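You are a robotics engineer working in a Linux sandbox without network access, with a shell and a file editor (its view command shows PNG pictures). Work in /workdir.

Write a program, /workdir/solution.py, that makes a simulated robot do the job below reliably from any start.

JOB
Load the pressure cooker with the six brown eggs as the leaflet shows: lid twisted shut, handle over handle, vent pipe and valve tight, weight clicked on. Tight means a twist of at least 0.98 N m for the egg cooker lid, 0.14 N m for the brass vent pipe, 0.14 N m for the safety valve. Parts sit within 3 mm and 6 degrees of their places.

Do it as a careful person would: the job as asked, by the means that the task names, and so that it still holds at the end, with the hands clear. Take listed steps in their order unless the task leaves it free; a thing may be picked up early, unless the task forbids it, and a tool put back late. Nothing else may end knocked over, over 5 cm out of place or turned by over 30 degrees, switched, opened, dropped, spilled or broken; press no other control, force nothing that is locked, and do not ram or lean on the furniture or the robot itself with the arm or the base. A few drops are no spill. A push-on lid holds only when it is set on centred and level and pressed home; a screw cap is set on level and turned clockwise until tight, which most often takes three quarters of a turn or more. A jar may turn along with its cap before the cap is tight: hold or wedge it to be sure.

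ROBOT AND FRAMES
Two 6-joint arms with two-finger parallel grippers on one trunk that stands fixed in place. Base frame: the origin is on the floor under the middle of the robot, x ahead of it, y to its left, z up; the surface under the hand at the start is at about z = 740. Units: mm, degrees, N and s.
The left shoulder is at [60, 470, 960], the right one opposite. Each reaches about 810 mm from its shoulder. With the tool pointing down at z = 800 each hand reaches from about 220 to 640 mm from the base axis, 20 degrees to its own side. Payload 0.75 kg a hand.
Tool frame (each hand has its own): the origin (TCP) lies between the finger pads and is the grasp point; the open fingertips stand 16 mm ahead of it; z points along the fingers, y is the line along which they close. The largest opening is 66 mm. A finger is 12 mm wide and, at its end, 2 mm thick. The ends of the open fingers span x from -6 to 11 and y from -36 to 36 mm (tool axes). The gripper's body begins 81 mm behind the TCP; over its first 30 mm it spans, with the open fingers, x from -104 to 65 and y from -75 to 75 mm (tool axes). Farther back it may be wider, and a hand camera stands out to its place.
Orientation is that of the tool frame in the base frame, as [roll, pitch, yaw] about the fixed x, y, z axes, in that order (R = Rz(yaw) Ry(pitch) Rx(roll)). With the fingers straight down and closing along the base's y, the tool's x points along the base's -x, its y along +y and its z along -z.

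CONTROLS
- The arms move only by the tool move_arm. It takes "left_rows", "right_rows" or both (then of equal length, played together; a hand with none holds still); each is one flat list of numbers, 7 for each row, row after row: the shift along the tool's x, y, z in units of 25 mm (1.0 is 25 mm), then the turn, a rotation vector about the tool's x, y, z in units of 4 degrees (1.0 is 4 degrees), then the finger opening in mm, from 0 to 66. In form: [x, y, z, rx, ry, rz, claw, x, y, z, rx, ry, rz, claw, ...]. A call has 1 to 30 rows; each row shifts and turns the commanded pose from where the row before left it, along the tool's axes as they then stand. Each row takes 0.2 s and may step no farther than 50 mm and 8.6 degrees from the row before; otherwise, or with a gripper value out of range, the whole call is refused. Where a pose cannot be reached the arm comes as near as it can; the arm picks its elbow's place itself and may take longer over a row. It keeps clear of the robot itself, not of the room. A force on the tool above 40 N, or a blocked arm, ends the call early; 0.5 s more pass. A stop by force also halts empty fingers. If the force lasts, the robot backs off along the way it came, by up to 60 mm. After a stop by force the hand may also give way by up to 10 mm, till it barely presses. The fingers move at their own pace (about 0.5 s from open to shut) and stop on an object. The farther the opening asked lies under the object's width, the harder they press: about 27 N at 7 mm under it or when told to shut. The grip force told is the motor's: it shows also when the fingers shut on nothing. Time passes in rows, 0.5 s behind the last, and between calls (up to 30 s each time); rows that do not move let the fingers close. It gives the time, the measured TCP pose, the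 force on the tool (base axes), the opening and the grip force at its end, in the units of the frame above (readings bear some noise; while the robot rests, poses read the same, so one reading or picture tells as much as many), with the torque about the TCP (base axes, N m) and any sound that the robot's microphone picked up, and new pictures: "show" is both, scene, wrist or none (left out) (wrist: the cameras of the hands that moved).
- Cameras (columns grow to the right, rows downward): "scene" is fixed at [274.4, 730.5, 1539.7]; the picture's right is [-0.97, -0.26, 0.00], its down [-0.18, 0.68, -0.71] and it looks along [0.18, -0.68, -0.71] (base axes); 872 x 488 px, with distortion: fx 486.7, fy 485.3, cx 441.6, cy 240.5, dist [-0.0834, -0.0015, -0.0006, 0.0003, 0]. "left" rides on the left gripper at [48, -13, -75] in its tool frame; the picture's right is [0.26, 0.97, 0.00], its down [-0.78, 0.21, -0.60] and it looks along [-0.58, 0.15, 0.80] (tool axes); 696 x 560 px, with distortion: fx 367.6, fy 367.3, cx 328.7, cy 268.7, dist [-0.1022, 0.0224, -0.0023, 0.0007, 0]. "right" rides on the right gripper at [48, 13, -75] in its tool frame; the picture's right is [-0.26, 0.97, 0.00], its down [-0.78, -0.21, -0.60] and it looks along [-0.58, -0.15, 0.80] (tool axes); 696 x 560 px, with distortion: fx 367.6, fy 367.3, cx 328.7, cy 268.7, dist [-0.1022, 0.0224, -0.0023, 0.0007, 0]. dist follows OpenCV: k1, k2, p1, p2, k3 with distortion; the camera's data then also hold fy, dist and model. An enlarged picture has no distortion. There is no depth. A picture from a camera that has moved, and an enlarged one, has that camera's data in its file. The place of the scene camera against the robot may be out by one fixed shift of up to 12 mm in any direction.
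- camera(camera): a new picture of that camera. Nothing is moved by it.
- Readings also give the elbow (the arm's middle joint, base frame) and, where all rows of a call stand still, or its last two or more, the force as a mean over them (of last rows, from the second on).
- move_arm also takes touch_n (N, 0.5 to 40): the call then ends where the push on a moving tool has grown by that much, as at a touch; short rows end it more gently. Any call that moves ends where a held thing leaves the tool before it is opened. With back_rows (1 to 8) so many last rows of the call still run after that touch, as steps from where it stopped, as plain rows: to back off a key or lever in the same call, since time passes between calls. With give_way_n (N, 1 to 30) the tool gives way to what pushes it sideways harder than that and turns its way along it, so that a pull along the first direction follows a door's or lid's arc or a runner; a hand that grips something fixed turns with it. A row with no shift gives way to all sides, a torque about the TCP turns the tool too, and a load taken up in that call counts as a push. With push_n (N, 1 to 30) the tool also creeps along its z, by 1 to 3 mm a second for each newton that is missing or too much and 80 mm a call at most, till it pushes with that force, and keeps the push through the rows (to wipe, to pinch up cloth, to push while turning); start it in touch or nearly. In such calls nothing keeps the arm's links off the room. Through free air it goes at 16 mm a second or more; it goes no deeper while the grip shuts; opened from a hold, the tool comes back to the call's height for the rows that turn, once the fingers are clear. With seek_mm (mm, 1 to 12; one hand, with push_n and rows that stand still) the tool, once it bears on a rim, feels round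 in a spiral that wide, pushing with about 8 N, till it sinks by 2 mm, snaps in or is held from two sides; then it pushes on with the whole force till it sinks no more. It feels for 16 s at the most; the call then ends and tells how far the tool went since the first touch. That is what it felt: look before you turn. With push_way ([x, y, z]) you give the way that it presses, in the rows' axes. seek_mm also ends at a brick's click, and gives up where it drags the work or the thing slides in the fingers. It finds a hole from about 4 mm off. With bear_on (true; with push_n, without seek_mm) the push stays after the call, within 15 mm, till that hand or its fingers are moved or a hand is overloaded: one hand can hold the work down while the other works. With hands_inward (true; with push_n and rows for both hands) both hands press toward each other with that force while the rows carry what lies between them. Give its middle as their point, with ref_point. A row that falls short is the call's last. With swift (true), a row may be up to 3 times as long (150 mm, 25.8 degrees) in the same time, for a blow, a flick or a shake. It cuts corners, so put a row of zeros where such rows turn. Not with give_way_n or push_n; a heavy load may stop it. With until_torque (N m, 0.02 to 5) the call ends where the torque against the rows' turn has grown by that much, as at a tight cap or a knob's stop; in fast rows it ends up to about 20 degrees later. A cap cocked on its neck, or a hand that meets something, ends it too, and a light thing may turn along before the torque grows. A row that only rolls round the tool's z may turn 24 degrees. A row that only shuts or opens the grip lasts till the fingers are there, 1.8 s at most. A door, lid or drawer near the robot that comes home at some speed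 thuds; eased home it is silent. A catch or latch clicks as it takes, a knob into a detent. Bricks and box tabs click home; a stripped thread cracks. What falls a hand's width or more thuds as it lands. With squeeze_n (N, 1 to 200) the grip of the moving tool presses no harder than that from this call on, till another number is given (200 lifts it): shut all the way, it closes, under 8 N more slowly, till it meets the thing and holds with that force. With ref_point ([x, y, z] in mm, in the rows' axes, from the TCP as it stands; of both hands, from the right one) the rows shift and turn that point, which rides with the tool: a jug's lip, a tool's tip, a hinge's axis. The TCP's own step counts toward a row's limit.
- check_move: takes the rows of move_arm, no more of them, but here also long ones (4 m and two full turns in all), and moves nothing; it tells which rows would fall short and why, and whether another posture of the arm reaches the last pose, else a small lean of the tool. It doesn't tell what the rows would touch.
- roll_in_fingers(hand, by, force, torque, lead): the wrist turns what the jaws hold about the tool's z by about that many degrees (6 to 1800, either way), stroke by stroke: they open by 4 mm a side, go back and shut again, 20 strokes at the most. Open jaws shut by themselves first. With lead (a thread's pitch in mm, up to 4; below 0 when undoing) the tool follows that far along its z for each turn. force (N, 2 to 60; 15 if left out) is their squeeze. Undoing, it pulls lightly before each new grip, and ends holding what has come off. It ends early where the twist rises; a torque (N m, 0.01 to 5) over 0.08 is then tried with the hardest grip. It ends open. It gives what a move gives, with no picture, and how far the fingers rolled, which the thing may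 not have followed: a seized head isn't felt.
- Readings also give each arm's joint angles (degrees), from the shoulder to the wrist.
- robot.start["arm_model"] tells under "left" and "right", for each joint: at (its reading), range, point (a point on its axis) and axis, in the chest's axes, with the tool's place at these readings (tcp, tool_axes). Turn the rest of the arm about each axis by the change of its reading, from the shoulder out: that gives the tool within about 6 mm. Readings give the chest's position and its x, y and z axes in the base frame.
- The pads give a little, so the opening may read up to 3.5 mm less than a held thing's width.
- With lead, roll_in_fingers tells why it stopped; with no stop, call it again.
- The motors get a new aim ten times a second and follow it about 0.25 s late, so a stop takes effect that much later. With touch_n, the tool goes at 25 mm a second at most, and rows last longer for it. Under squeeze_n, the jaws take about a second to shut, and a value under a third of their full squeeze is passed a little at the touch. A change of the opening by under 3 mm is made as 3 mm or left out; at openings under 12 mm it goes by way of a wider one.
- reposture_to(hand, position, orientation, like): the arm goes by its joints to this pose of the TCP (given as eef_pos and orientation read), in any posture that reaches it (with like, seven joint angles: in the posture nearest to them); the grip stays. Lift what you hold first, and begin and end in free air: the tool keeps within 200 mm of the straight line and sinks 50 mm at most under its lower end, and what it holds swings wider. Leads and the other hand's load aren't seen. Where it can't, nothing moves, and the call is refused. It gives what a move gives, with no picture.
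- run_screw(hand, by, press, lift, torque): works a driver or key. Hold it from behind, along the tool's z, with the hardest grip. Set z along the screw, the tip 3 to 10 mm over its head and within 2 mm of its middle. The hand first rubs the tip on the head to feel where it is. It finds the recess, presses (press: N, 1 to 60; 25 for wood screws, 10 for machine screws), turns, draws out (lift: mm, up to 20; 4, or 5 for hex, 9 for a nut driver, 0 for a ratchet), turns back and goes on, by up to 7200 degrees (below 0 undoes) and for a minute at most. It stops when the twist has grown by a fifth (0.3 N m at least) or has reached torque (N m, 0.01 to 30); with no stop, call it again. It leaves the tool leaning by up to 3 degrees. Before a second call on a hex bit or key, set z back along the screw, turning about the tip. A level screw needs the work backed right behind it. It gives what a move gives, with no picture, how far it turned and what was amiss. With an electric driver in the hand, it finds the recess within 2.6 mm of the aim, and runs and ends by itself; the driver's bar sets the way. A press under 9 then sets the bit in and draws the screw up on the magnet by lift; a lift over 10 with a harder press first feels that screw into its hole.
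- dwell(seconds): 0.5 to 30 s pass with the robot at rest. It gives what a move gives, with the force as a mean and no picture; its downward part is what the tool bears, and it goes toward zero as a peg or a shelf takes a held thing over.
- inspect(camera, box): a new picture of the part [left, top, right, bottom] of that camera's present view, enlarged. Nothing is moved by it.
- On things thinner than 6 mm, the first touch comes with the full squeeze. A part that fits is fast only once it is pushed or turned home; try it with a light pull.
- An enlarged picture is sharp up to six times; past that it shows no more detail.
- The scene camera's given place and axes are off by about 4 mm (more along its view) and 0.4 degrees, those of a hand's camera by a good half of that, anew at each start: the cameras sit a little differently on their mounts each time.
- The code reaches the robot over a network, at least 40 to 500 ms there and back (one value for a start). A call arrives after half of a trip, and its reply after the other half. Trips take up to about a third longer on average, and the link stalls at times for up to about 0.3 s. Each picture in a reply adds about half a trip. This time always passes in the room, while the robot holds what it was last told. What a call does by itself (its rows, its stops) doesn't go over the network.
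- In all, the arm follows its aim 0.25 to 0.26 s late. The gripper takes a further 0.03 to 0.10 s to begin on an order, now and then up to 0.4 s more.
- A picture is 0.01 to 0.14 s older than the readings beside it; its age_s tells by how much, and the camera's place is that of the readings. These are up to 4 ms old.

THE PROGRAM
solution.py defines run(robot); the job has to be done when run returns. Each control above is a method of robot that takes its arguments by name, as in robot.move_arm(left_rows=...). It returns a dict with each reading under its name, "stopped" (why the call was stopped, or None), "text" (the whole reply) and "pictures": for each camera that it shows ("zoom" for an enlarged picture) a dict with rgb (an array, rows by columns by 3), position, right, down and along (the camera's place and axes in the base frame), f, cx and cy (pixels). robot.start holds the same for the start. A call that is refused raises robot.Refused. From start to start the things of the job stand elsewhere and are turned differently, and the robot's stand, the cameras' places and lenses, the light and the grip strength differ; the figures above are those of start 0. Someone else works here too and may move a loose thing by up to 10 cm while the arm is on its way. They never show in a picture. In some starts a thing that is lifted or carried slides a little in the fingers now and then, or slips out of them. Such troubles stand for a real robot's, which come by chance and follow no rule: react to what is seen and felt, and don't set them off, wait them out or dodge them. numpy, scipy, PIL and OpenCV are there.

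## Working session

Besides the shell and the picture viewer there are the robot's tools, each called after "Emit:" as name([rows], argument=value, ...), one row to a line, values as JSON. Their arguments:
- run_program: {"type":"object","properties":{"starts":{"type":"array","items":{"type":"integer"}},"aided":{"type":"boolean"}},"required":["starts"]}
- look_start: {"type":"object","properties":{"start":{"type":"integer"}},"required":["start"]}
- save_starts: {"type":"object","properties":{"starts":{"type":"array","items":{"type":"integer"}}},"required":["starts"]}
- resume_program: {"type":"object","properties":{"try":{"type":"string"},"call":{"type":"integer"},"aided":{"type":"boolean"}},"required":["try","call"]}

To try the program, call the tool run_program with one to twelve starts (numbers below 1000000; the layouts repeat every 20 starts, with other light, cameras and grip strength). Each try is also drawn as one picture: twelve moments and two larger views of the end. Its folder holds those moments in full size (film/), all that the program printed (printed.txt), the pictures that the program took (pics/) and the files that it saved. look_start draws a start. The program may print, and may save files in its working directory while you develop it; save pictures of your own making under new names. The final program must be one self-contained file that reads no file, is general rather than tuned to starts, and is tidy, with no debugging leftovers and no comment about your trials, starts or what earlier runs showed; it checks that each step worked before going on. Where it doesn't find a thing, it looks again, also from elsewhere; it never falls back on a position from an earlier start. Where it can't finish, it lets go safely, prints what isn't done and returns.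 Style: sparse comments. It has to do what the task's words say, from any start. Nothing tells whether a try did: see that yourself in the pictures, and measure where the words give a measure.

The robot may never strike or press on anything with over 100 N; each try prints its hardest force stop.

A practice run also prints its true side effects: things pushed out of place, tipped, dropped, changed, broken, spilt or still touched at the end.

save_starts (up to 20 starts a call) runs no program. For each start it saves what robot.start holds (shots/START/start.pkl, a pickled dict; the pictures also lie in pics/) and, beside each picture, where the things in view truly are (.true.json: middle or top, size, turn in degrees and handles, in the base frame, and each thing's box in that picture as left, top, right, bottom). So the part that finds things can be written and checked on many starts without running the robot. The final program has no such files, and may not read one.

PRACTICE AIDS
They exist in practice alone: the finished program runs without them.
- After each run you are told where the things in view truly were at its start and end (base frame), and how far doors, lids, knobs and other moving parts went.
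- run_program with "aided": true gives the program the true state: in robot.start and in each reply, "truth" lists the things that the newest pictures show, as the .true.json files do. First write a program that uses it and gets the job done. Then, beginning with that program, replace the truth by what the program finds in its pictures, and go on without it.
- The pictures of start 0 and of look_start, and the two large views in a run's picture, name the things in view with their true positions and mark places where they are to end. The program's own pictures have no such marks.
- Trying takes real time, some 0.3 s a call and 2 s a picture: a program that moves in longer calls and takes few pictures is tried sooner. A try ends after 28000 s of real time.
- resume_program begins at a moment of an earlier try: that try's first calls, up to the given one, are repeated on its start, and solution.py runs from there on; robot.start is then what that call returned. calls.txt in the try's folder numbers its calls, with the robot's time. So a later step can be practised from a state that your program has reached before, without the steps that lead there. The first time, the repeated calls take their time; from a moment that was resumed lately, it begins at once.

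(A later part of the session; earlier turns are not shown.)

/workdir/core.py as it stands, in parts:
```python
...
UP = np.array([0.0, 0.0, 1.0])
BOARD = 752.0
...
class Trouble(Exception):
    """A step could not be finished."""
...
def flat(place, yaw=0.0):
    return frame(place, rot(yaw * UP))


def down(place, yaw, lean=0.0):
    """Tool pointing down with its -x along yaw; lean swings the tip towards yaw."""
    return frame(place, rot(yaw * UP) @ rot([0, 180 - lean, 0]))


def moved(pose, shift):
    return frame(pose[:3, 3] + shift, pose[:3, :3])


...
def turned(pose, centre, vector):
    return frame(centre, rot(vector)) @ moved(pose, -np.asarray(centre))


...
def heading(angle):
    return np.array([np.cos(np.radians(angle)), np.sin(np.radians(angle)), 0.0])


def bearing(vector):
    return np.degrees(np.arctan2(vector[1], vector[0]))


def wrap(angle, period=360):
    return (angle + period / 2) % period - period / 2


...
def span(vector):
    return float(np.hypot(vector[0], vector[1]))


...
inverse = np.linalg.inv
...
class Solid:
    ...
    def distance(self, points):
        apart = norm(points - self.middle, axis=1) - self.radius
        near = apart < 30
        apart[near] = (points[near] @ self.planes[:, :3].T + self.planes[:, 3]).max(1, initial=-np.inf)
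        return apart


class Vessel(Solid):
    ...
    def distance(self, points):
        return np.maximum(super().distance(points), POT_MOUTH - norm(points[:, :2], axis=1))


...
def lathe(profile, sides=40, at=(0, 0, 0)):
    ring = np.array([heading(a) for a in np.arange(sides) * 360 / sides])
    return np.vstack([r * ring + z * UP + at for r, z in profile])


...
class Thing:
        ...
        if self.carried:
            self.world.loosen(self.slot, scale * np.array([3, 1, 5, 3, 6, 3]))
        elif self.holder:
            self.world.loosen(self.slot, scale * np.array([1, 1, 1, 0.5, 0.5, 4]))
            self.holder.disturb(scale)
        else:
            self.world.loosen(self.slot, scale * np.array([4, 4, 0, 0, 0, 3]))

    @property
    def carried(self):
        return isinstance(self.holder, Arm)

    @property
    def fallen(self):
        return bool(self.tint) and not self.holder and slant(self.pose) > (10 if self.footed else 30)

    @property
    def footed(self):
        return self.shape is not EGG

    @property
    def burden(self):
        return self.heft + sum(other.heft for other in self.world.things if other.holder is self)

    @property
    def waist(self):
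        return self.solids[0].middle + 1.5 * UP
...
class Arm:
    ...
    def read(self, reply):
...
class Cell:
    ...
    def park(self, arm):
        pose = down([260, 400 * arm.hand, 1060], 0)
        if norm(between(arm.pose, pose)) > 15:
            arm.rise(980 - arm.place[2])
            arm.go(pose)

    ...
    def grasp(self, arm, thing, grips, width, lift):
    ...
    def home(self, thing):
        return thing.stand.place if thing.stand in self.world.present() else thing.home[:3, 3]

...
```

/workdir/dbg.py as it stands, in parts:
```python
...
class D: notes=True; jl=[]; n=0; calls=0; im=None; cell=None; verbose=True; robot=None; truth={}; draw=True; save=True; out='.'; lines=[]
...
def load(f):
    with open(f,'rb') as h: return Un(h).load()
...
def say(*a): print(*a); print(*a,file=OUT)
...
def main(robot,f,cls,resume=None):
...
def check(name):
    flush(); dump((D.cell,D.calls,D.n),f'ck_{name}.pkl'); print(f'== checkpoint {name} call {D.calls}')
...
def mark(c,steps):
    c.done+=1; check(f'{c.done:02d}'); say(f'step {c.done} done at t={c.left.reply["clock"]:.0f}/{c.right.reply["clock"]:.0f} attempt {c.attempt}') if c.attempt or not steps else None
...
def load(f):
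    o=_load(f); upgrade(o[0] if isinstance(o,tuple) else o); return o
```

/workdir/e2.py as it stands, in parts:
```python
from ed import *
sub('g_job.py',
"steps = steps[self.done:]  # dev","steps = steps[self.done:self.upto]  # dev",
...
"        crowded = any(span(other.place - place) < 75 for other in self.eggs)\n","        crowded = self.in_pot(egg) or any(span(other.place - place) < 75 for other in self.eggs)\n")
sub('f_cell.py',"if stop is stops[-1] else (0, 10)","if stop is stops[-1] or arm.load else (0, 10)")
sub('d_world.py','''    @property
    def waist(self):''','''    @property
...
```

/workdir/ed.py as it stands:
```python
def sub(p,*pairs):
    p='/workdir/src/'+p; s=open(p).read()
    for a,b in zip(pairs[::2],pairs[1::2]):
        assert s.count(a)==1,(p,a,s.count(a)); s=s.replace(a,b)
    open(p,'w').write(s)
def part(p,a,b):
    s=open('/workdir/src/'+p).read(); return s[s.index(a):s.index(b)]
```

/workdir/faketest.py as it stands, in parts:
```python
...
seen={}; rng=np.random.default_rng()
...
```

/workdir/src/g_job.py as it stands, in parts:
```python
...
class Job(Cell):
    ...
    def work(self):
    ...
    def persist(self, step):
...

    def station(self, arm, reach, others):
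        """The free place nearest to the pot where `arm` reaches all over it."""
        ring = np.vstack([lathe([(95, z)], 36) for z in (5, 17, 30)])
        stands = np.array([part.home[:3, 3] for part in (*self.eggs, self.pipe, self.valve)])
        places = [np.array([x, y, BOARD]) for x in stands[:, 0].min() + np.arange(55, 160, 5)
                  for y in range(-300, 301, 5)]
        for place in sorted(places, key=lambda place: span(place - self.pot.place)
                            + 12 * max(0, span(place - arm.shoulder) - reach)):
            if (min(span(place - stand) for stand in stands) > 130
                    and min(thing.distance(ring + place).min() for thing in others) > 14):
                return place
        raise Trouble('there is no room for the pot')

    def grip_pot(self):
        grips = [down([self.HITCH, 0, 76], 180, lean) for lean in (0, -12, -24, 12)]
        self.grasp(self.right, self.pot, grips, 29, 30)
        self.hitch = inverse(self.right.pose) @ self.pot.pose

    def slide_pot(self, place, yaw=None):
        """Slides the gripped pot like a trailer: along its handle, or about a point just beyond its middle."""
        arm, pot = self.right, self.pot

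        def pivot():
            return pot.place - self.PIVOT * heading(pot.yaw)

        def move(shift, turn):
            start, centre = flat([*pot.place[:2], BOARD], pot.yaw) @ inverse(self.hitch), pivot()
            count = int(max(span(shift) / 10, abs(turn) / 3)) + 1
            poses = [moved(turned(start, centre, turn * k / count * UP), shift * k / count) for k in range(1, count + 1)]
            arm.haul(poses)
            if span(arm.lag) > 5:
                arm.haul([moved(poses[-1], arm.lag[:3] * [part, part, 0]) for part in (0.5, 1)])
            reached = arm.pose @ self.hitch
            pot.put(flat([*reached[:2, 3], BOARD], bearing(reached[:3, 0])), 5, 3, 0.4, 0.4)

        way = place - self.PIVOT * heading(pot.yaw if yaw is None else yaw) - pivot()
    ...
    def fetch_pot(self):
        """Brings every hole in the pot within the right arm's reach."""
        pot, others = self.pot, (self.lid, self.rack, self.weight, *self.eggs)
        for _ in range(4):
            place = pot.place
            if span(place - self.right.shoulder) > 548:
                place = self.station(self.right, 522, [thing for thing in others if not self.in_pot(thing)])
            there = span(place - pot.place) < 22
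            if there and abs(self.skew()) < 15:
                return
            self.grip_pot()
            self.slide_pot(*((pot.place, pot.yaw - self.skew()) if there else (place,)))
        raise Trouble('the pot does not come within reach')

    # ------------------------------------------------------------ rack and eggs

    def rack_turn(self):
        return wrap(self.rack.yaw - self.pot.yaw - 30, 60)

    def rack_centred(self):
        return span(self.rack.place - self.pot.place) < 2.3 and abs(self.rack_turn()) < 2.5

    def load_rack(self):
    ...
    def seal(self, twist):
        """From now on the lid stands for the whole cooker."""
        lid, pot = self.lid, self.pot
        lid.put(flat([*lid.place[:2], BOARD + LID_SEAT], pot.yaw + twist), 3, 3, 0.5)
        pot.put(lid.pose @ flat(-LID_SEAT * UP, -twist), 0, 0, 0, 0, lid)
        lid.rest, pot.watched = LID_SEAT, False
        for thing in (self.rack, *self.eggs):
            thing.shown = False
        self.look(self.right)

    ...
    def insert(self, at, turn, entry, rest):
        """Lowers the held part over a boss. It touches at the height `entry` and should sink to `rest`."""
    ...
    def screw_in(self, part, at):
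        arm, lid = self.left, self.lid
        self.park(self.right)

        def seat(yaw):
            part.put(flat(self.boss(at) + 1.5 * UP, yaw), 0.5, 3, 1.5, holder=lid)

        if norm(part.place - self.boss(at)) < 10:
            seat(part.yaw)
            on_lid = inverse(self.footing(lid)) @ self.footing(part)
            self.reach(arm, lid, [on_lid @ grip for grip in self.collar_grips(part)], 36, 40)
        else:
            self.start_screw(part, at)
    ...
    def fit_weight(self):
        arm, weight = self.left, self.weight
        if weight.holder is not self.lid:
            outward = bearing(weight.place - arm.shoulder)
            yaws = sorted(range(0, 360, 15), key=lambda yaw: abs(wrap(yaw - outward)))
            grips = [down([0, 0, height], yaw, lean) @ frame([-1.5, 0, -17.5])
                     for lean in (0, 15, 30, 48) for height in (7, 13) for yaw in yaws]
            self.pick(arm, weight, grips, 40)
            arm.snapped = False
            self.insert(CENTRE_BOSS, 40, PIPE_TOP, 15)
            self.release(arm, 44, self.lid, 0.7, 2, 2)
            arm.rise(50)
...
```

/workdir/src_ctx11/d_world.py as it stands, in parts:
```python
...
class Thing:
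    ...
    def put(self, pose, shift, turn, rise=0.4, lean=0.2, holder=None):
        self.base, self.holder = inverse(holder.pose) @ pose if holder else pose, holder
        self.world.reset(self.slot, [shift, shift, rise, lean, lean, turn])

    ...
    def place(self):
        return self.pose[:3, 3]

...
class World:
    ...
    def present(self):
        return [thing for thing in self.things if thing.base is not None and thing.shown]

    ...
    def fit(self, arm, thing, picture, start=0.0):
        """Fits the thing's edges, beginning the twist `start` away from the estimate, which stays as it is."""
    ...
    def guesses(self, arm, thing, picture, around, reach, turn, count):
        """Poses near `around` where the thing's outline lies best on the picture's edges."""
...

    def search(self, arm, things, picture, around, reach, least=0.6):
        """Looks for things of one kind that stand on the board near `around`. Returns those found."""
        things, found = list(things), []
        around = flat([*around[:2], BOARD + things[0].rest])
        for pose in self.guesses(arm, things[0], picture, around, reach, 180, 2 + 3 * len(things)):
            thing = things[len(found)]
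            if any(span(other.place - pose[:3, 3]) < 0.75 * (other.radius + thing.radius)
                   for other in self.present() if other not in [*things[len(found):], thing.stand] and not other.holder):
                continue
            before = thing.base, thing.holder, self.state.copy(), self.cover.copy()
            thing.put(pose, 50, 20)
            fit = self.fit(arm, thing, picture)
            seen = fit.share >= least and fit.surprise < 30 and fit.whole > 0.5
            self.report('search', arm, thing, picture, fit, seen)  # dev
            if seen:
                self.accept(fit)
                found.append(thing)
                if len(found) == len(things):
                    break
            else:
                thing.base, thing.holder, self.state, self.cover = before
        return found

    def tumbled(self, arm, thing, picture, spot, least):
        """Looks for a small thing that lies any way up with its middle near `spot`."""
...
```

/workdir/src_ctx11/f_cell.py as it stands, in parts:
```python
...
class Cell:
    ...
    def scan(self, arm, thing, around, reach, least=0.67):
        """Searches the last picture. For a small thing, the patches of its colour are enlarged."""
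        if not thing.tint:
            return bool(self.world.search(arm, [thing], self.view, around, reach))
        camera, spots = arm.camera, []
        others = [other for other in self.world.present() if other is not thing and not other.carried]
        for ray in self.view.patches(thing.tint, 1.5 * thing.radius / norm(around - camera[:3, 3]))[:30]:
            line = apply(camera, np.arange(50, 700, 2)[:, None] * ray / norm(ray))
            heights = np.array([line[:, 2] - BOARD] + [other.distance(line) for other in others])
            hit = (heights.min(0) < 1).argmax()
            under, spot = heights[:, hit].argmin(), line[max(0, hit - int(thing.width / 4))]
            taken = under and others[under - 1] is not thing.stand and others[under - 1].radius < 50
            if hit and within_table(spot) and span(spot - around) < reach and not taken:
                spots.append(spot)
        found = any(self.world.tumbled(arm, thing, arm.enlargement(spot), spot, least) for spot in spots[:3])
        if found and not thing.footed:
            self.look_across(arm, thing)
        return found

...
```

```bash
cd /workdir; cat ed.py; cat dbg.py; cat faketest.py; cat whole.py; cat res.sh; cat build.py
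```

```text
def sub(p,*pairs):
    p='/workdir/src/'+p; s=open(p).read()
    for a,b in zip(pairs[::2],pairs[1::2]):
        assert s.count(a)==1,(p,a,s.count(a)); s=s.replace(a,b)
    open(p,'w').write(s)
def part(p,a,b):
    s=open('/workdir/src/'+p).read(); return s[s.index(a):s.index(b)]
"""development hooks: logging, drawing, checkpoints"""
import sys, os, io, time, pickle, numpy as np, cv2
sys.path.insert(0,'/workdir')
import core
from core import *
np.set_printoptions(suppress=True,precision=1,linewidth=220)
SHAPES=['POT','RACK','LID','EGG','PIPE','VALVE','WEIGHT','STAND']
class D: notes=True; jl=[]; n=0; calls=0; im=None; cell=None; verbose=True; robot=None; truth={}; draw=True; save=True; out='.'; lines=[]
class Pk(pickle.Pickler):
    def persistent_id(s,o):
        if isinstance(o,(Spy,Fake)): return ('robot',)
        if isinstance(o,Picture): return ('none',)
        if isinstance(o,list):
            for n in SHAPES:
                if o is getattr(core,n): return ('shape',n)
        if isinstance(o,Solid):
            for n in SHAPES:
                for i,p in enumerate(getattr(core,n)):
                    if o is p: return ('piece',n,i)
class Un(pickle.Unpickler):
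    def persistent_load(s,p):
        if p[0]=='robot': return D.robot
        if p[0]=='none': return None
        return getattr(core,p[1]) if p[0]=='shape' else getattr(core,p[1])[min(p[2],len(getattr(core,p[1]))-1)]
def dump(o,f):
    with open(f,'wb') as h: Pk(h).dump(o)
def load(f):
    with open(f,'rb') as h: return Un(h).load()
def true_pose(t):
    n=t['name']; c=np.array(t['centre'],float); a=t['yaw']+270; z=t['foot_top_z'][0]
    if 'pot' in n: return 'pot',np.r_[(c-48.5*heading(a))[:2],z],a
    if 'lid' in n: return 'lid',np.r_[(c-58.5*heading(a))[:2],z],a
    if 'rack' in n: return 'rack',np.r_[c[:2],z],t['yaw']
    if 'egg' in n: return 'egg',c,0
    if 'pipe' in n: return 'vent pipe',np.r_[c[:2],z+8],t['yaw']
    if 'valve' in n: return 'safety valve',np.r_[c[:2],z+8],t['yaw']
    if 'weight' in n: return 'weight',np.r_[c[:2],z],0
    return None,None,None
class Fake:
    def __init__(s,reply): s.reply=reply
    def camera(s,**k): return s.reply
class Spy:
    def __init__(s,robot): s.r=robot; s.start=robot.start; s.Refused=robot.Refused
    def __getattr__(s,name):
        f=getattr(s.r,name)
        def call(**k):
            r=f(**k); D.calls+=1
            extra=[l for l in r.get('text','').split('\n') if l and not l.startswith(('left_','right_','chest','clock','stops so far')) and 'joints allow a turn' not in l]
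            if name!='camera' and (extra or r.get('stopped')): print(f'   [{D.calls}] {name}',{a:b for a,b in k.items() if 'rows' not in a},'|',r.get('stopped'),'|',' / '.join(extra)[:400])
            if name=='camera' and k['camera']!='scene':
                flush(); D.n+=1; D.last=r
                if D.save: dump((D.cell,k['camera'],r),f'look{D.n:03d}.pkl')
                print(f'  look {D.n} [{D.calls}] {k["camera"]} at',getattr(D.cell,k['camera']).place)
            if name=='inspect' and D.cell.view is not None and 'Arm.enlargement' in str(sys._getframe(1).f_code.co_qualname):
                flush(); D.n+=1; dump((D.cell,k['camera'],r),f'look{D.n:03d}.pkl'); print(f'  look {D.n} [{D.calls}] zoom {k}')
            if 'truth' in r: D.truth=r['truth']
            return r
        return call
def flush():
    if D.im is not None: cv2.imwrite(f'{D.out}/look{D.n:03d}.jpg',D.im,[1,88])
    D.im=None
    if D.lines and D.verbose: print('     '+'; '.join(D.lines))
    D.lines=[]
def report(w,kind,arm,thing,pic,fit,ok):
    if D.im is None and D.draw: D.im=cv2.resize(pic.rgb[:,:,::-1],None,fx=1.5,fy=1.5,interpolation=cv2.INTER_CUBIC)
    if not fit.count or thing.name=='fingers' and ok and fit.surprise<1: return
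    seen,match=fit_last[id(fit)] if id(fit) in fit_last else w.last
    px=(pic.pixels(seen)+.5)*1.5-.5
    if D.draw and (ok or kind=='track'):
        for p,m in zip(px,match): cv2.circle(D.im,tuple(np.rint(p*4).astype(int)),5,((0,255,0) if m else (255,0,0)) if ok else (0,0,255),-1,cv2.LINE_AA,2)
        cv2.putText(D.im,f'{thing.name[:5]} {fit.share:.2f}/{fit.surprise:.0f}',tuple(np.clip(px.mean(0),10,1100).astype(int)),0,.45,(255,255,0) if ok else (0,0,255),1,cv2.LINE_AA)
    st=w.state; w.state=fit.state; p=thing.local if thing.carried else thing.pose; w.state=st
    txt=f'{"" if kind=="track" else "S:"}{"" if ok else "NO "}{thing.name} {fit.share:.2f}/{fit.surprise:.0f}/{fit.count}'
    if thing.name!='fingers' and (not thing.name.startswith('egg') or kind!='track' or thing.carried): txt+=f' {p[:3,3]}'+(f' {bearing(p[:3,0])%thing.period:.1f}' if thing.period else '')+(f' t{tilt(p):.1f}' if tilt(p)>.6 else '')
    if kind=='tumbled': txt+=f' axis {p[:3,2].round(2).tolist()} merits {sorted([round(float(m),2) for m,_ in w.fitted])[::-1][:5]}'
    if ok or kind!='search' or fit.share>.35: D.lines.append(txt)
fit_last={}
_fit=World.fit
def fit(w,*a,**k):
    r=_fit(w,*a,**k)
    if len(fit_last)>50: 
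        for key in list(fit_last)[:30]: del fit_last[key]
    if r.count: fit_last[id(r)]=w.last
    return r
World.fit=fit; World.report=report
def status(c,truth=None):
    flush()
    T=[true_pose(t) for t in (truth or [])]
    for t in c.world.present():
        line=f'   {t.name:13s}{t.place} yaw {t.yaw%(t.period or 360):.1f} tilt {tilt(t.pose):.1f}'
        m=[(norm(p-t.place),p,a) for n,p,a in T if n and t.name.startswith(n)]
        if m: _,p,a=min(m,key=lambda x:x[0]); line+=f'  err {t.place-p}'+(f' {wrap(t.yaw-a,t.period):.1f}' if t.period else '')
        print(line)
    for a in(c.left,c.right): print('  ',a.side,'off',c.world.state[a.offset].round(2).tolist(),'sd',np.sqrt(np.diag(c.world.cover)[a.offset]).round(2).tolist(),'seat',c.world.state[a.seat])
_follow=Arm.follow
def follow(a,path,touch=None,**k):
    flush(); q0=a.q.copy(); d0=a.drift.copy()
    try: return _follow(a,path,touch,**k)
    finally:
        cmd=a.solve(a.command,a.q)
        if cmd is not None:
            D.jl.append(dict(n=D.calls,side=a.side,q0=q0,q=a.q.copy(),path=np.array(path),cmd=cmd,slack=a.slack.copy(),drift=d0,F=a.force,M=a.moment,load=a.load and a.load.name,touch=touch,J=a.forward(a.q)[1]))
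        print(f'   [{D.calls}] {a.side[0]} n{len(path)} at {a.place} lag {getattr(a,"lag",0)} F {a.force} M {a.moment.round(2).tolist()} gap {a.gap}'+('' if touch is None else f' supp {a.support:.1f}'))
Arm.follow=follow
_fingers=Arm.fingers
def fingers(a,o,*r,**k):
    flush(); _fingers(a,o,*r,**k); print(f'   [{D.calls}] {a.side[0]} fingers {o} {k} gap {a.gap} force {a.reply[a.side+"_gripper_force"]} at {a.place}')
Arm.fingers=fingers
OUT=sys.stdout
def say(*a): print(*a); print(*a,file=OUT)
def truth(c,names=None):
    r=D.robot.camera(camera='scene'); flush()
    for t in r.get('truth',[]):
        n,p,a=true_pose(t)
        if n and (not names or n in names): print('   TRUTH',n,p,a%360,'tilt',t['tilt'],t['foot_top_z'],{k:v for k,v in t.items() if k not in('name','centre','size','yaw','tilt','foot_top_z','box')})
def note(c,tag,thing):
    flush(); line=f'   NOTE {tag}: {thing.name} est {thing.place} yaw {thing.yaw%360:.1f} tilt {tilt(thing.pose):.1f} {np.degrees(thing.pose[:2,2])}'
    if D.truth and D.notes:
        r=D.robot.camera(camera='scene'); T=[(norm(p-thing.place),p,a,t) for t in r['truth'] for n,p,a in [true_pose(t)] if n and thing.name.startswith(n)]
        if T: _,p,a,t=min(T,key=lambda x:x[0]); line+=f' | true {p} yaw {a%360:.0f} tilt {t["tilt"]} z {t["foot_top_z"]} '+str({k:v for k,v in t.items() if k not in('name','centre','size','yaw','tilt','foot_top_z','box')} or '')
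    print(line)
Cell.note=note
def main(robot,f,cls,resume=None):
    import contextlib,traceback
    global OUT; OUT=sys.stdout
    with open('log.txt','w') as h, contextlib.redirect_stdout(h):
        t=time.time()
        try: f(begin(robot,cls,resume))
        except Exception: flush(); say(traceback.format_exc()[-700:])
        pickle.dump(D.jl,open('jl.pkl','wb')); D.jl=[]
        flush(); say(f'calls {D.calls} looks {D.n} cpu {time.process_time():.0f} wall {time.time()-t:.0f}')
def begin(robot,cls=None,resume=None):
    D.robot=Spy(robot); D.truth=robot.start.get('truth'); D.n=0; D.calls=0; D.im=None; D.lines=[]
    if resume and 'look' in resume: D.cell=load(resume)[0]; D.n=int(resume[-7:-4])
    elif resume: D.cell,D.calls,D.n=load(resume)
    else: D.cell=cls(D.robot)
    return D.cell
def check(name):
    flush(); dump((D.cell,D.calls,D.n),f'ck_{name}.pkl'); print(f'== checkpoint {name} call {D.calls}')
def zoom(c,arm,place,half,name):
    r=D.robot.r.camera(camera=arm.side)['pictures'][arm.side] if not hasattr(D,'cam'+arm.side) else getattr(D,'cam'+arm.side)
    if not hasattr(D,'cam'+arm.side): D.calls+=1; setattr(D,'cam'+arm.side,r)
    p=apply(inverse(arm.camera),place); K=np.array([[r['f'],0,r['cx']],[0,r['fy'],r['cy']],[0,0,1]])
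    u,v=cv2.projectPoints(p[None],np.zeros(3),np.zeros(3),K,np.array(r['dist'],float))[0].ravel(); h=half*r['f']/p[2]
    box=[int(max(0,u-h)),int(max(0,v-h)),int(min(695,u+h)),int(min(559,v+h))]
    z=D.robot.inspect(camera=arm.side,box=box); pic=z['pictures']['zoom']
    cv2.imwrite(f'zoom_{name}.png',pic['rgb'][:,:,::-1]); dump((c,arm.side,z),f'zoom_{name}.pkl')
_roll=Arm.roll
def roll(a,deg,*r,**k):
    flush(); q=a.q[5]; ok=_roll(a,deg,*r,**k); cmd=a.solve(a.command,a.q)
    print(f'   [{D.calls}] roll {deg:.0f} {r} {k} ok {ok} turned {q-a.q[5]:.1f} q5 {a.q[5]:.1f} lag5 {cmd[5]-a.q[5]:.2f} M {a.moment.round(2).tolist()} F {a.force} gap {a.gap} grip {a.reply[a.side+"_gripper_force"]} at {a.place} t {a.reply["clock"]}')
    return ok
Arm.roll=roll

def mark(c,steps):
    c.done+=1; check(f'{c.done:02d}'); say(f'step {c.done} done at t={c.left.reply["clock"]:.0f}/{c.right.reply["clock"]:.0f} attempt {c.attempt}') if c.attempt or not steps else None
Job.mark=mark; Job.done=0; Job.upto=None
def loud(*a,**k):
    flush(); print(*a,**k)
    if sys.stdout is not OUT: print(f'[{D.calls}]',*a,**k,file=OUT)
core.print=loud
def upgrade(c):
    c.world.arms=[c.left,c.right]; c.world.__dict__.setdefault("dice",np.random.default_rng(0))
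    for t in c.world.things:
        if t.name in("pot","lid","rack"): t.solids=[p for p in t.shape if isinstance(p,Solid)]
    return c
_load=load
def load(f):
    o=_load(f); upgrade(o[0] if isinstance(o,tuple) else o); return o
import sys; sys.path.insert(0,'/workdir')
from dbg import *
seen={}; rng=np.random.default_rng()
def fake(c,kind,thing,when):
    k=(kind,thing.name); seen[k]=seen.get(k,0)+1
    if seen[k] in when.get(thing.name,()):
        root=thing
        while root.holder: root=root.holder
        for _ in range(50):
            s=rng.uniform(60,95)*heading(rng.uniform(0,360)); p=root.place+s
            if 380<p[0]<600 and all(span(o.place-p)>.8*(o.radius+root.radius) for o in c.world.present() if not o.holder and o is not root): break
        root.base=moved(root.base,s); say(f'[{D.calls}] FAKE {kind} {thing.name} by {s}')
_reach,_bring=Job.reach,Job.bring
def reach(c,arm,thing,*a): fake(c,'reach',thing,{'pot':(1,2,3),'rack':(1,),'lid':(1,),'weight':(1,),'vent pipe':(1,)}); return _reach(c,arm,thing,*a)
def bring(c,arm,pose,target,speed): fake(c,'bring',target,{'pot':(1,7),'lid':(1,5)}); return _bring(c,arm,pose,target,speed)
Job.reach,Job.bring=reach,bring
def run(robot): main(robot,Job.work,Job)
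import sys; sys.path.insert(0,'/workdir')
from dbg import *
def run(robot): main(robot,Job.work,Job)
#!/bin/bash
# res.sh RUN CK [job expr] : makes solution.py resume from a checkpoint
cat > solution.py <<F
import sys; sys.path.insert(0,'/workdir')
from dbg import *
def run(robot): main(robot,${3:-Job.work},Job,'/workdir/runs/$1/ck_$2.pkl')
F
python3 -c "
from dbg import *
print('call',load('/workdir/runs/$1/ck_$2.pkl')[1])"
import glob,sys
s=''.join(open(f).read() for f in sorted(glob.glob('/workdir/src/*.py')))
open('/workdir/core.py','w').write(s)
open('/workdir/final.py','w').write(''.join(l for l in s.splitlines(True) if not l.rstrip().endswith('# dev')))
```

```bash
cd /workdir; cat > e3.py <<'E'
from ed import *
sub('d_world.py',
'''    def search(self, arm, things, picture, around, reach, least=0.6):
        """Looks for things of one kind that stand on the board near `around`. Returns those found."""
        things, found = list(things), []
        around = flat([*around[:2], BOARD + things[0].rest])
        for pose in self.guesses(arm, things[0], picture, around, reach, 180, 2 + 3 * len(things)):
            thing = things[len(found)]
            if any(span(other.place - pose[:3, 3]) < 0.75 * (other.radius + thing.radius)
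                   for other in self.present() if other not in [*things[len(found):], thing.stand] and not other.holder):
                continue
            before = thing.base, thing.holder, self.state.copy(), self.cover.copy()
            thing.put(pose, 50, 20)
''','''    def search(self, arm, things, picture, around, reach, riding=False):
        """Finds things of one kind near `around`: on the board, or `riding` on a holder that goes with them."""
        things, found = list(things), []
        around = flat([*around[:2], things[0].place[2] if riding else BOARD + things[0].rest])
        for pose in self.guesses(arm, things[0], picture, around, reach, 180, 2 + 3 * len(things)):
            thing = things[len(found)]
            bottom = thing.holder if riding else thing
            if any(span(other.place - pose[:3, 3]) < 0.75 * (other.radius + thing.radius) for other in self.present()
                   if other not in [*things[len(found):], thing.stand, bottom] and not other.holder):
                continue
            before = bottom.base, bottom.holder, self.state.copy(), self.cover.copy()
            bottom.put(pose @ inverse(thing.local) if riding else pose, 50, 20)
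''','''            seen = fit.share >= least and fit.surprise < 30 and fit.whole > 0.5
''','''            seen = fit.share >= 0.6 and fit.surprise < 30 and fit.whole > 0.5
''','''            else:
                thing.base, thing.holder, self.state, self.cover = before
        return found
''','''            else:
                bottom.base, bottom.holder, self.state, self.cover = before
        return found
''')
sub('f_cell.py',
'''        if not thing.tint:
            return bool(self.world.search(arm, [thing], self.view, around, reach))
''','''        covered = self.lid.holder is self.pot and thing in (self.pot, self.lid)
        if covered and self.world.search(arm, [self.lid], self.view, around, reach, riding=True):
            return True
        if not thing.tint:
            return bool(self.world.search(arm, [thing], self.view, around, reach))
''')
E
python3 e3.py; grep -n "search(" src/*.py; python3 build.py; ls runs/049*/ | head -30; cat runs/049_start57/printed.txt
```

```text
src/d_world.py:299:    def search(self, arm, things, picture, around, reach, riding=False):
src/f_cell.py:50:        if covered and self.world.search(arm, [self.lid], self.view, around, reach, riding=True):
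src/f_cell.py:53:            return bool(self.world.search(arm, [thing], self.view, around, reach))
src/f_cell.py:99:                    if missing and not self.world.search(arm, missing, self.view, arm.place, 400) and number >= 3:
runs/049_start57/:
calls.txt
ck_01.pkl
ck_02.pkl
ck_03.pkl
ck_04.pkl
ck_05.pkl
ck_06.pkl
ck_07.pkl
ck_08.pkl
ck_09.pkl
ck_10.pkl
film
film.png
jl.pkl
log.txt
look001.jpg
look001.pkl
look002.jpg
look002.pkl
look003.jpg
look003.pkl
look004.jpg
look004.pkl
look005.jpg
look005.pkl
look006.jpg
look006.pkl
look007.jpg
look007.pkl
[19] FAKE reach pot by [-80.5 -45.2   0. ]
[42] FAKE reach rack by [-13.5 -67.8   0. ]
[118] FAKE bring pot by [ 66.6 -52.    0. ]
[256] FAKE bring pot by [ 72.6 -47.3   0. ]
[389] FAKE reach pot by [43.4 69.9  0. ]
[409] FAKE reach lid by [-43.5  78.1   0. ]
[467] FAKE reach pot by [-25.3 -66.5   0. ]
[506] Stopped: the pot cannot be found. Not done: twisting the lid shut, screwing the vent pipe in, screwing the safety valve in, clicking the weight on
calls 513 looks 106 cpu 115 wall 1072
```

```bash
cd /workdir; cat > t34.py <<'E'
import glob,re,numpy as np
nom={'rack':[(570,-275)],'lid':[(550.6,270)],'vent pipe':[(380,370)],'safety valve':[(380,305)],'weight':[(380,240)],'egg':[(x,y) for x in(433,371) for y in(-270,-335,-400)]}
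for f in sorted(glob.glob('runs/0[3-4]*/log.txt')):
    s=open(f).read(); out=[]; seen=set()
    for m in re.finditer(r'NOTE gripped: (.*?) est \[(.*?)\]',s):
        n=m.group(1); p=np.array(m.group(2).split(),float)
        d=min(np.hypot(p[0]-a,p[1]-b) for a,b in nom[n])
        if d>9 and (n not in seen or n=='egg'): out.append(f'{n} {d:.0f} {p[:2]}')
        seen.add(n)
    ag=re.findall(r'Again: (.*)',s)
    print(f[5:16],len(seen),out,ag[:4])
E
python3 t34.py
```

```text
030_start26 0 [] []
031_start26 3 [] []Traceback (most recent call last):
  File "/workdir/t34.py", line 7, in <module>
    d=min(np.hypot(p[0]-a,p[1]-b) for a,b in nom[n])
                                             ~~~^^^
KeyError: 'egg 2'
```

```bash
cd /workdir; sed -i "s/n=m.group(1);/n=m.group(1); n='egg' if n.startswith('egg') else n;/" t34.py; python3 t34.py | cut -c1-260
```

```text
030_start26 0 [] []
031_start26 3 [] []
032_start27 6 [] []
032_start28 0 [] []
033_start28 2 [] []
034_start29 4 [] ['the lid does not sit on the pot', 'the lid does not sit on the pot', 'the vent pipe slipped out', 'the left arm was stopped on its way']
034_start30 6 [] ['the rack is not centred in the pot', 'the rack is not centred in the pot']
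035_start29 3 [] ['the vent pipe slipped out']
036_start31 4 ['rack 11 [ 559.8 -280.2]', 'egg 11 [ 422.7 -273.7]', 'egg 12 [ 421.8 -339. ]', 'egg 13 [ 421.1 -404.1]', 'egg 11 [ 360.8 -273.9]', 'egg 11 [ 360.2 -338.7]', 'egg 12 [ 359.3 -403.7]'] ['the vent pipe is not between the fingers', 'there is no way 
036_start32 6 [] []
036_start33 4 [] ['the rack is not centred in the pot', 'the vent pipe is not between the fingers', 'there is no way to take the vent pipe', 'there is no way to take the vent pipe']
036_start34 2 [] ['the egg slipped out']
036_start35 4 [] ['the vent pipe is not between the fingers', 'there is no way to take the vent pipe', 'there is no way to take the vent pipe', 'there is no way to take the vent pipe']
036_start36 1 [] ['the rack does not sit well in the hand']
037_start31 0 [] []
038_start33 0 [] []
039_start33 0 [] []
040_start33 1 ['lid 238 [424.   68.8]'] []
041_start33 4 ['lid 238 [423.   68.7]'] ["the lid did not come tight with its handle over the pot's"]
042_start37 6 ['lid 10 [540.7 272.4]', 'vent pipe 10 [370.2 370.8]', 'safety valve 9 [370.7 306. ]'] []
042_start38 6 [] ['the rack is not centred in the pot', 'the rack is not centred in the pot', 'the left hand cannot reach [441.  68. 988.]', 'the left hand cannot reach [442.  69. 988.]']
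042_start39 6 [] []
042_start40 6 [] []
042_start41 6 ['rack 11 [ 573.5 -264.1]', 'egg 10 [ 436.3 -260.8]', 'egg 10 [ 436.8 -325.6]', 'egg 10 [ 437.4 -390.6]', 'egg 9 [ 374.3 -261.4]', 'egg 10 [ 375.1 -326.3]', 'egg 10 [ 375.7 -391.4]', 'lid 11 [545.7 280.3]'] []
042_start42 6 [] []
042_start43 6 [] []
042_start44 6 [] []
042_start45 6 [] []
042_start46 6 [] []
042_start47 6 [] []
042_start48 6 [] []
043_start49 2 [] ['the rack is not centred in the pot', 'the hand does not get to the egg', 'the hand does not get to the egg', 'the hand does not get to the egg']
043_start50 2 ['egg 211 [459.  -61.1]'] ['the egg does not go into its hole', 'the egg does not sit well in the hand', 'rack and eggs have been set right and need another look']
043_start51 2 ['rack 12 [ 559.4 -280. ]', 'egg 11 [ 422.7 -274.1]', 'egg 12 [ 421.6 -339.5]', 'egg 13 [ 420.9 -405.1]', 'egg 12 [ 360.2 -274.9]', 'egg 12 [ 359.6 -339.9]', 'egg 13 [ 359.2 -404.7]'] []
043_start52 2 [] ['the rack does not go down into the pot', 'the rack is not centred in the pot']
043_start53 2 [] []
043_start54 2 [] []
044_start53 0 [] []
045_start53 0 [] []
046_start53 2 ['egg 110 [ 427.1 -160.5]', 'egg 190 [498.7 -91.2]', 'egg 209 [402.3 -63.4]', 'egg 133 [ 482.7 -146.7]', 'egg 222 [459.1 -49.8]', 'egg 153 [ 385.8 -118.1]', 'rack 212 [ 442.5 -105.2]'] []
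048_start38 1 ['weight 75 [436.1 190.4]'] []
049_start57 3 ['lid 10 [541.1 272. ]'] []
049_start58 3 [] []
049_start59 2 ['egg 219 [458.3 -52.4]'] ['the egg does not go into its hole', 'the load has been set right and needs another look', 'there is no way to take the lid', 'there is no way to take the lid']
```

```bash
cd /workdir; cat > e3.py <<'E'
from ed import *
sub('g_job.py',
'''    def grip_pot(self):
        grips = [down([self.HITCH, 0, 76], 180, lean) for lean in (0, -12, -24, 12)]
        self.grasp(self.right, self.pot, grips, 29, 30)
        self.hitch = inverse(self.right.pose) @ self.pot.pose
''','''    @property
    def cooker(self):
        """The pot, or the lid once it is shut and stands for the whole."""
        return self.pot.holder or self.pot

    def grip_pot(self):
        height = 27 if self.cooker is self.lid else 76
        grips = [down([self.HITCH, 0, height], 180, lean) for lean in (0, -12, -24, 12)]
        self.grasp(self.right, self.cooker, grips, 29, 30)
        self.hitch = inverse(self.right.pose) @ self.cooker.pose
''',
'''        arm, pot = self.right, self.pot

        def pivot():''','''        arm, pot = self.right, self.cooker

        def level(pose):
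            return flat([*pose[:2, 3], BOARD + pot.rest], bearing(pose[:3, 0]))

        def pivot():''',
'''            start, centre = flat([*pot.place[:2], BOARD], pot.yaw) @ inverse(self.hitch), pivot()
            count = int(max(span(shift) / 10, abs(turn) / 3)) + 1
            poses = [moved(turned(start, centre, turn * k / count * UP), shift * k / count) for k in range(1, count + 1)]
''','''            start, centre = level(pot.pose) @ inverse(self.hitch), pivot()
            parts = np.linspace(0, 1, int(max(span(shift) / 10, abs(turn) / 3)) + 2)[1:]
            poses = [moved(turned(start, centre, turn * part * UP), shift * part) for part in parts]
''',
'''            reached = arm.pose @ self.hitch
            pot.put(flat([*reached[:2, 3], BOARD], bearing(reached[:3, 0])), 5, 3, 0.4, 0.4)
''','''            pot.put(level(arm.pose @ self.hitch), 5, 3, 0.4, 0.4)
''',
'''        raise Trouble('the pot does not come within reach')
''','''        raise Trouble('the pot does not come within reach')

    def fetch_cooker(self):
        """Brings the shut cooker within the left arm's reach and makes way for that arm."""
        if span(self.lid.place - self.left.shoulder) > 560:
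            self.park(self.left)
            self.grip_pot()
            self.slide_pot(self.station(self.left, 530, [self.weight]))
        self.park(self.right)
''',
'''        arm, lid = self.left, self.lid
        self.park(self.right)

        def seat(yaw):''','''        arm, lid = self.left, self.lid
        self.fetch_cooker()

        def seat(yaw):''',
'''        arm, weight = self.left, self.weight
        if weight.holder''','''        arm, weight = self.left, self.weight
        self.fetch_cooker()
        if weight.holder''',
'''        """From now on the lid stands for the whole cooker."""
''','''        """From now on only the lid is watched, and the pot goes with it."""
''')
E
python3 e3.py; python3 build.py
cat > solution.py <<'E'
import sys; sys.path.insert(0,'/workdir')
from dbg import *
seen={}; rng=np.random.default_rng()
def fake(c,kind,thing,when):
    k=(kind,thing.name); seen[k]=seen.get(k,0)+1
    if seen[k] in when.get(thing.name,()):
        root=thing
        while root.holder: root=root.holder
        for _ in range(50):
            s=rng.uniform(60,95)*heading(rng.uniform(0,360)); p=root.place+s
            if 340<p[0]<600 and span(p-c.left.shoulder)<570 and all(span(o.place-p)>.8*(o.radius+root.radius) for o in c.world.present() if not o.holder and o is not root): break
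        root.base=moved(root.base,s); say(f'[{D.calls}] FAKE {kind} {thing.name} by {s}')
_reach,_bring=Job.reach,Job.bring
def reach(c,arm,thing,*a): fake(c,'reach',thing,{'pot':(1,2),'weight':(1,),'vent pipe':(1,)}); return _reach(c,arm,thing,*a)
def bring(c,arm,pose,target,speed): fake(c,'bring',target,{'lid':(1,5,7)}); return _bring(c,arm,pose,target,speed)
Job.reach,Job.bring=reach,bring
def job(c):
    c.persist(c.shut_lid); c.mark([1])
    c.park(c.left); c.grip_pot(); c.slide_pot(np.array([485,5,BOARD])); c.park(c.right); check('far'); say('slid to',c.lid.place,c.lid.yaw)
    c.work()
def run(robot): main(robot,job,Job,'/workdir/runs/049_start57/ck_10.pkl')
E
python3 -c "
from dbg import *
print('call',load('/workdir/runs/049_start57/ck_10.pkl')[1])"; grep -n "checkpoint 10" runs/049_start57/log.txt
```

```text
call 467
566:== checkpoint 10 call 467
```

Emit:
resume_program(try="049_start57", call=467, aided=true)

```text
start 57: the program ran to its end; ended at 726 s after 81 calls; force stops 0; side effects: pc lid is still touched; picture: runs/050_start57/film.png
truly, at the start (base frame, mm): egg rack middle [570.0, -275.0, 797.0], turned -90.0 degrees; brown egg middle [433.0, -270.0, 785.0], turned -90.0 degrees; brown egg middle [433.0, -335.0, 785.0], turned -90.0 degrees; brown egg middle [433.0, -400.0, 785.0], turned -90.0 degrees; brown egg middle [371.0, -270.0, 785.0], turned -90.0 degrees; brown egg middle [371.0, -335.0, 785.0], turned -90.0 degrees; brown egg middle [371.0, -400.0, 785.0], turned -90.0 degrees; egg cooker lid middle [502.0, 236.0, 779.0], turned -55.0 degrees; brass vent pipe middle [380.0, 370.0, 777.0], turned -90.0 degrees; safety valve middle [380.0, 305.0, 768.0], turned -90.0 degrees; whistle weight middle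 [380.0, 240.0, 770.0], turned -90.0 degrees; egg cooker pot middle [508.0, -51.0, 802.0], turned -50.0 degrees; cooker parts board middle [500.0, -20.0, 754.0], turned -90.0 degrees
truly, at the end (base frame, mm): egg cooker lid middle [420.0, 15.0, 869.0], turned -11.0 degrees; egg cooker pot middle [421.0, 25.0, 802.0], turned -12.0 degrees; cooker parts board middle [500.0, -20.0, 754.0], turned -90.0 degrees; cooker leaflet middle [852.0, -94.0, 873.0], turned -85.0 degrees
[467] FAKE reach pot by [-60.7  54.8   0. ]
[507] FAKE reach pot by [ 3.7 64.8  0. ]

         ~^^^^^^^^^^^^^^^^^^^^^^^^^
  File "solution.py", line 19, in job
    c.park(c.left); c.grip_pot(); c.slide_pot(np.array([485,5,BOARD])); c.park(c.right); check('far'); say('slid to',c.lid.place,c.lid.yaw)
                                  ~~~~~~~~~~~^^^^^^^^^^^^^^^^^^^^^^^^^
  File "/workdir/core.py", line 1520, in slide_pot
    move(np.zeros(3), wrap(bearing(way) - pot.yaw, 180))
    ~~~~^^^^^^^^^^^^^^^^^^^^^^^^^^^^^^^^^^^^^^^^^^^^^^^^
  File "/workdir/core.py", line 1513, in move
    arm.haul(poses)
    ~~~~~~~~^^^^^^^
  File "/workdir/core.py", line 958, in haul
    raise Mishap(f'the {self.side} hand cannot follow that path')
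core.Mishap: the right hand cannot follow that path

calls 548 looks 101 cpu 11 wall 178
```

```bash
cd /workdir; cat > e3.py <<'E'
from ed import *
old=part('g_job.py','    def station(self','    @property\n    def cooker')
sub('g_job.py',old,'',
'''    def grip_pot(self):''','''    def station(self, arm, reach, others):
        """The nearest free place to which the pot can be slid, and where `arm` reaches all over it."""
        pot, ring = self.cooker, np.vstack([lathe([(95, z)], 36) for z in (5, 17, 30)])
        stands = np.array([part.home[:3, 3] for part in (*self.eggs, self.pipe, self.valve)])

        def cost(place):
            way = place - pot.place
            handle = self.HITCH * heading(pot.yaw + wrap(bearing(way) - pot.yaw, 180) * (span(way) > 17))
            stretch = max(span(end + handle - self.right.shoulder) for end in (pot.place, place))
            return span(way) + 12 * max(0, span(place - arm.shoulder) - reach, stretch - 550)

        places = product(stands[:, 0].min() + np.arange(55, 160, 5), range(-300, 301, 5), [BOARD])
        for place in sorted(map(np.array, places), key=cost):
            if (min(span(place - stand) for stand in stands) > 130
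                    and min(thing.distance(ring + place).min() for thing in others) > 14):
                return place
        raise Trouble('there is no room for the pot')

    def grip_pot(self):''')
E
python3 e3.py; python3 build.py
cat > t35.py <<'E'
from dbg import *
c=load('runs/049_start57/ck_09.pkl')[0]
print(c.pot.place,c.pot.yaw,c.station(c.left,530,[c.weight]))
c=load('runs/049_start57/ck_01.pkl')[0]
o=(c.lid,c.rack,c.weight,*c.eggs)
print(c.pot.place,c.pot.yaw,c.station(c.right,522,o))
p0=c.pot.base.copy()
for a in range(0,360,45):
    c.pot.base=moved(p0,100*heading(a)); s=c.station(c.right,522,o); print(a,c.pot.place,s,round(wrap(bearing(s-c.pot.place)-c.pot.yaw,180)),round(span(s-c.right.shoulder)))
c=load('runs/050_start57/ck_11.pkl')[0]
p0=c.lid.base.copy()
for a in range(0,360,45):
    c.lid.base=moved(p0,100*heading(a)); s=c.station(c.left,530,[c.weight]); print(a,c.lid.place,round(span(c.lid.place-c.left.shoulder)),s,round(wrap(bearing(s-c.lid.place)-c.lid.yaw,180)),round(span(s-c.left.shoulder)))
E
python3 t35.py; grep -n checkpoint runs/050_start57/log.txt
```

```text
[ 439.7 -111.6  752.1] -132.98358574263455 [419.2  80.  752. ]
[539.1 -17.  751.9] -139.7361021743855 [ 440.4 -115.   752. ]
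0 [639.1 -17.  751.9] [ 450.4 -110.   752. ] -14 531
45 [609.8  53.7 751.9] [460.4 -90.  752. ] 4 552
90 [539.1  83.  751.9] [420.4 -85.  752. ] 14 527
135 [468.4  53.7 751.9] [420.4 -95.  752. ] 32 520
180 [439.1 -17.  751.9] [420.4 -95.  752. ] 36 520
225 [468.4 -87.7 751.9] [ 440.4 -115.   752. ] 4 520
270 [ 539.1 -117.   751.9] [ 440.4 -115.   752. ] -41 520
315 [609.8 -87.7 751.9] [ 440.4 -115.   752. ] -31 520
0 [522.7  74.5 842.1] 609 [419.2  45.  752. ] -63 556
45 [493.4 145.2 842.1] 542 [484.2 130.  752. ] -20 544
90 [422.7 174.5 842.1] 468 [419.2 125.  752. ] 7 498
135 [352.  145.2 842.1] 437 [419.2  25.  752. ] 40 572
180 [322.7  74.5 842.1] 475 [419.2 125.  752. ] -52 498
225 [352.    3.7 842.1] 550 [419.2  80.  752. ] -31 530
270 [422.7 -25.5 842.1] 614 [419.2  80.  752. ] 13 530
315 [493.4   3.7 842.1] 637 [489.2 100.  752. ] 13 567
78:== checkpoint 11 call 533
```

```bash
cd /workdir; python3 - <<'E'
s=open('solution.py').read()
s=s.replace("    c.persist(c.shut_lid); c.mark([1])\n","").replace("np.array([485,5,BOARD])","np.array([445,-15,BOARD])").replace("'pot':(1,2),","").replace("049_start57/ck_10","050_start57/ck_11")
open('solution.py','w').write(s)
E
tail -5 solution.py
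```

```text
Job.reach,Job.bring=reach,bring
def job(c):
    c.park(c.left); c.grip_pot(); c.slide_pot(np.array([445,-15,BOARD])); c.park(c.right); check('far'); say('slid to',c.lid.place,c.lid.yaw)
    c.work()
def run(robot): main(robot,job,Job,'/workdir/runs/050_start57/ck_11.pkl')
```

Emit:
resume_program(try="050_start57", call=533, aided=true)

```text
start 57: the program ran to its end; ended at 806 s after 62 calls; force stops 0; side effects: none; picture: runs/051_start57/film.png
truly, at the start (base frame, mm): egg rack middle [570.0, -275.0, 797.0], turned -90.0 degrees; brown egg middle [433.0, -270.0, 785.0], turned -90.0 degrees; brown egg middle [433.0, -335.0, 785.0], turned -90.0 degrees; brown egg middle [433.0, -400.0, 785.0], turned -90.0 degrees; brown egg middle [371.0, -270.0, 785.0], turned -90.0 degrees; brown egg middle [371.0, -335.0, 785.0], turned -90.0 degrees; brown egg middle [371.0, -400.0, 785.0], turned -90.0 degrees; egg cooker lid middle [502.0, 236.0, 779.0], turned -55.0 degrees; brass vent pipe middle [380.0, 370.0, 777.0], turned -90.0 degrees; safety valve middle [380.0, 305.0, 768.0], turned -90.0 degrees; whistle weight middle [380.0, 240.0, 770.0], turned -90.0 degrees; egg cooker pot middle [508.0, -51.0, 802.0], turned -50.0 degrees; cooker parts board middle [500.0, -20.0, 754.0], turned -90.0 degrees
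truly, at the end (base frame, mm): egg cooker lid middle [464.0, 23.0, 869.0], turned 5.0 degrees; brass vent pipe middle [380.0, 370.0, 777.0], turned -90.0 degrees; safety valve middle [380.0, 305.0, 768.0], turned -90.0 degrees
slid to [451.1 -15.4 841.9] -73.87529880410148
[580] FAKE reach vent pipe by [57.8 17.3  0. ]
[584] Again: the hand does not get to the vent pipe
[591] Stopped: the fallen vent pipe cannot be taken. Not done: screwing the vent pipe in, screwing the safety valve in, clicking the weight on
calls 595 looks 107 cpu 19 wall 141
```

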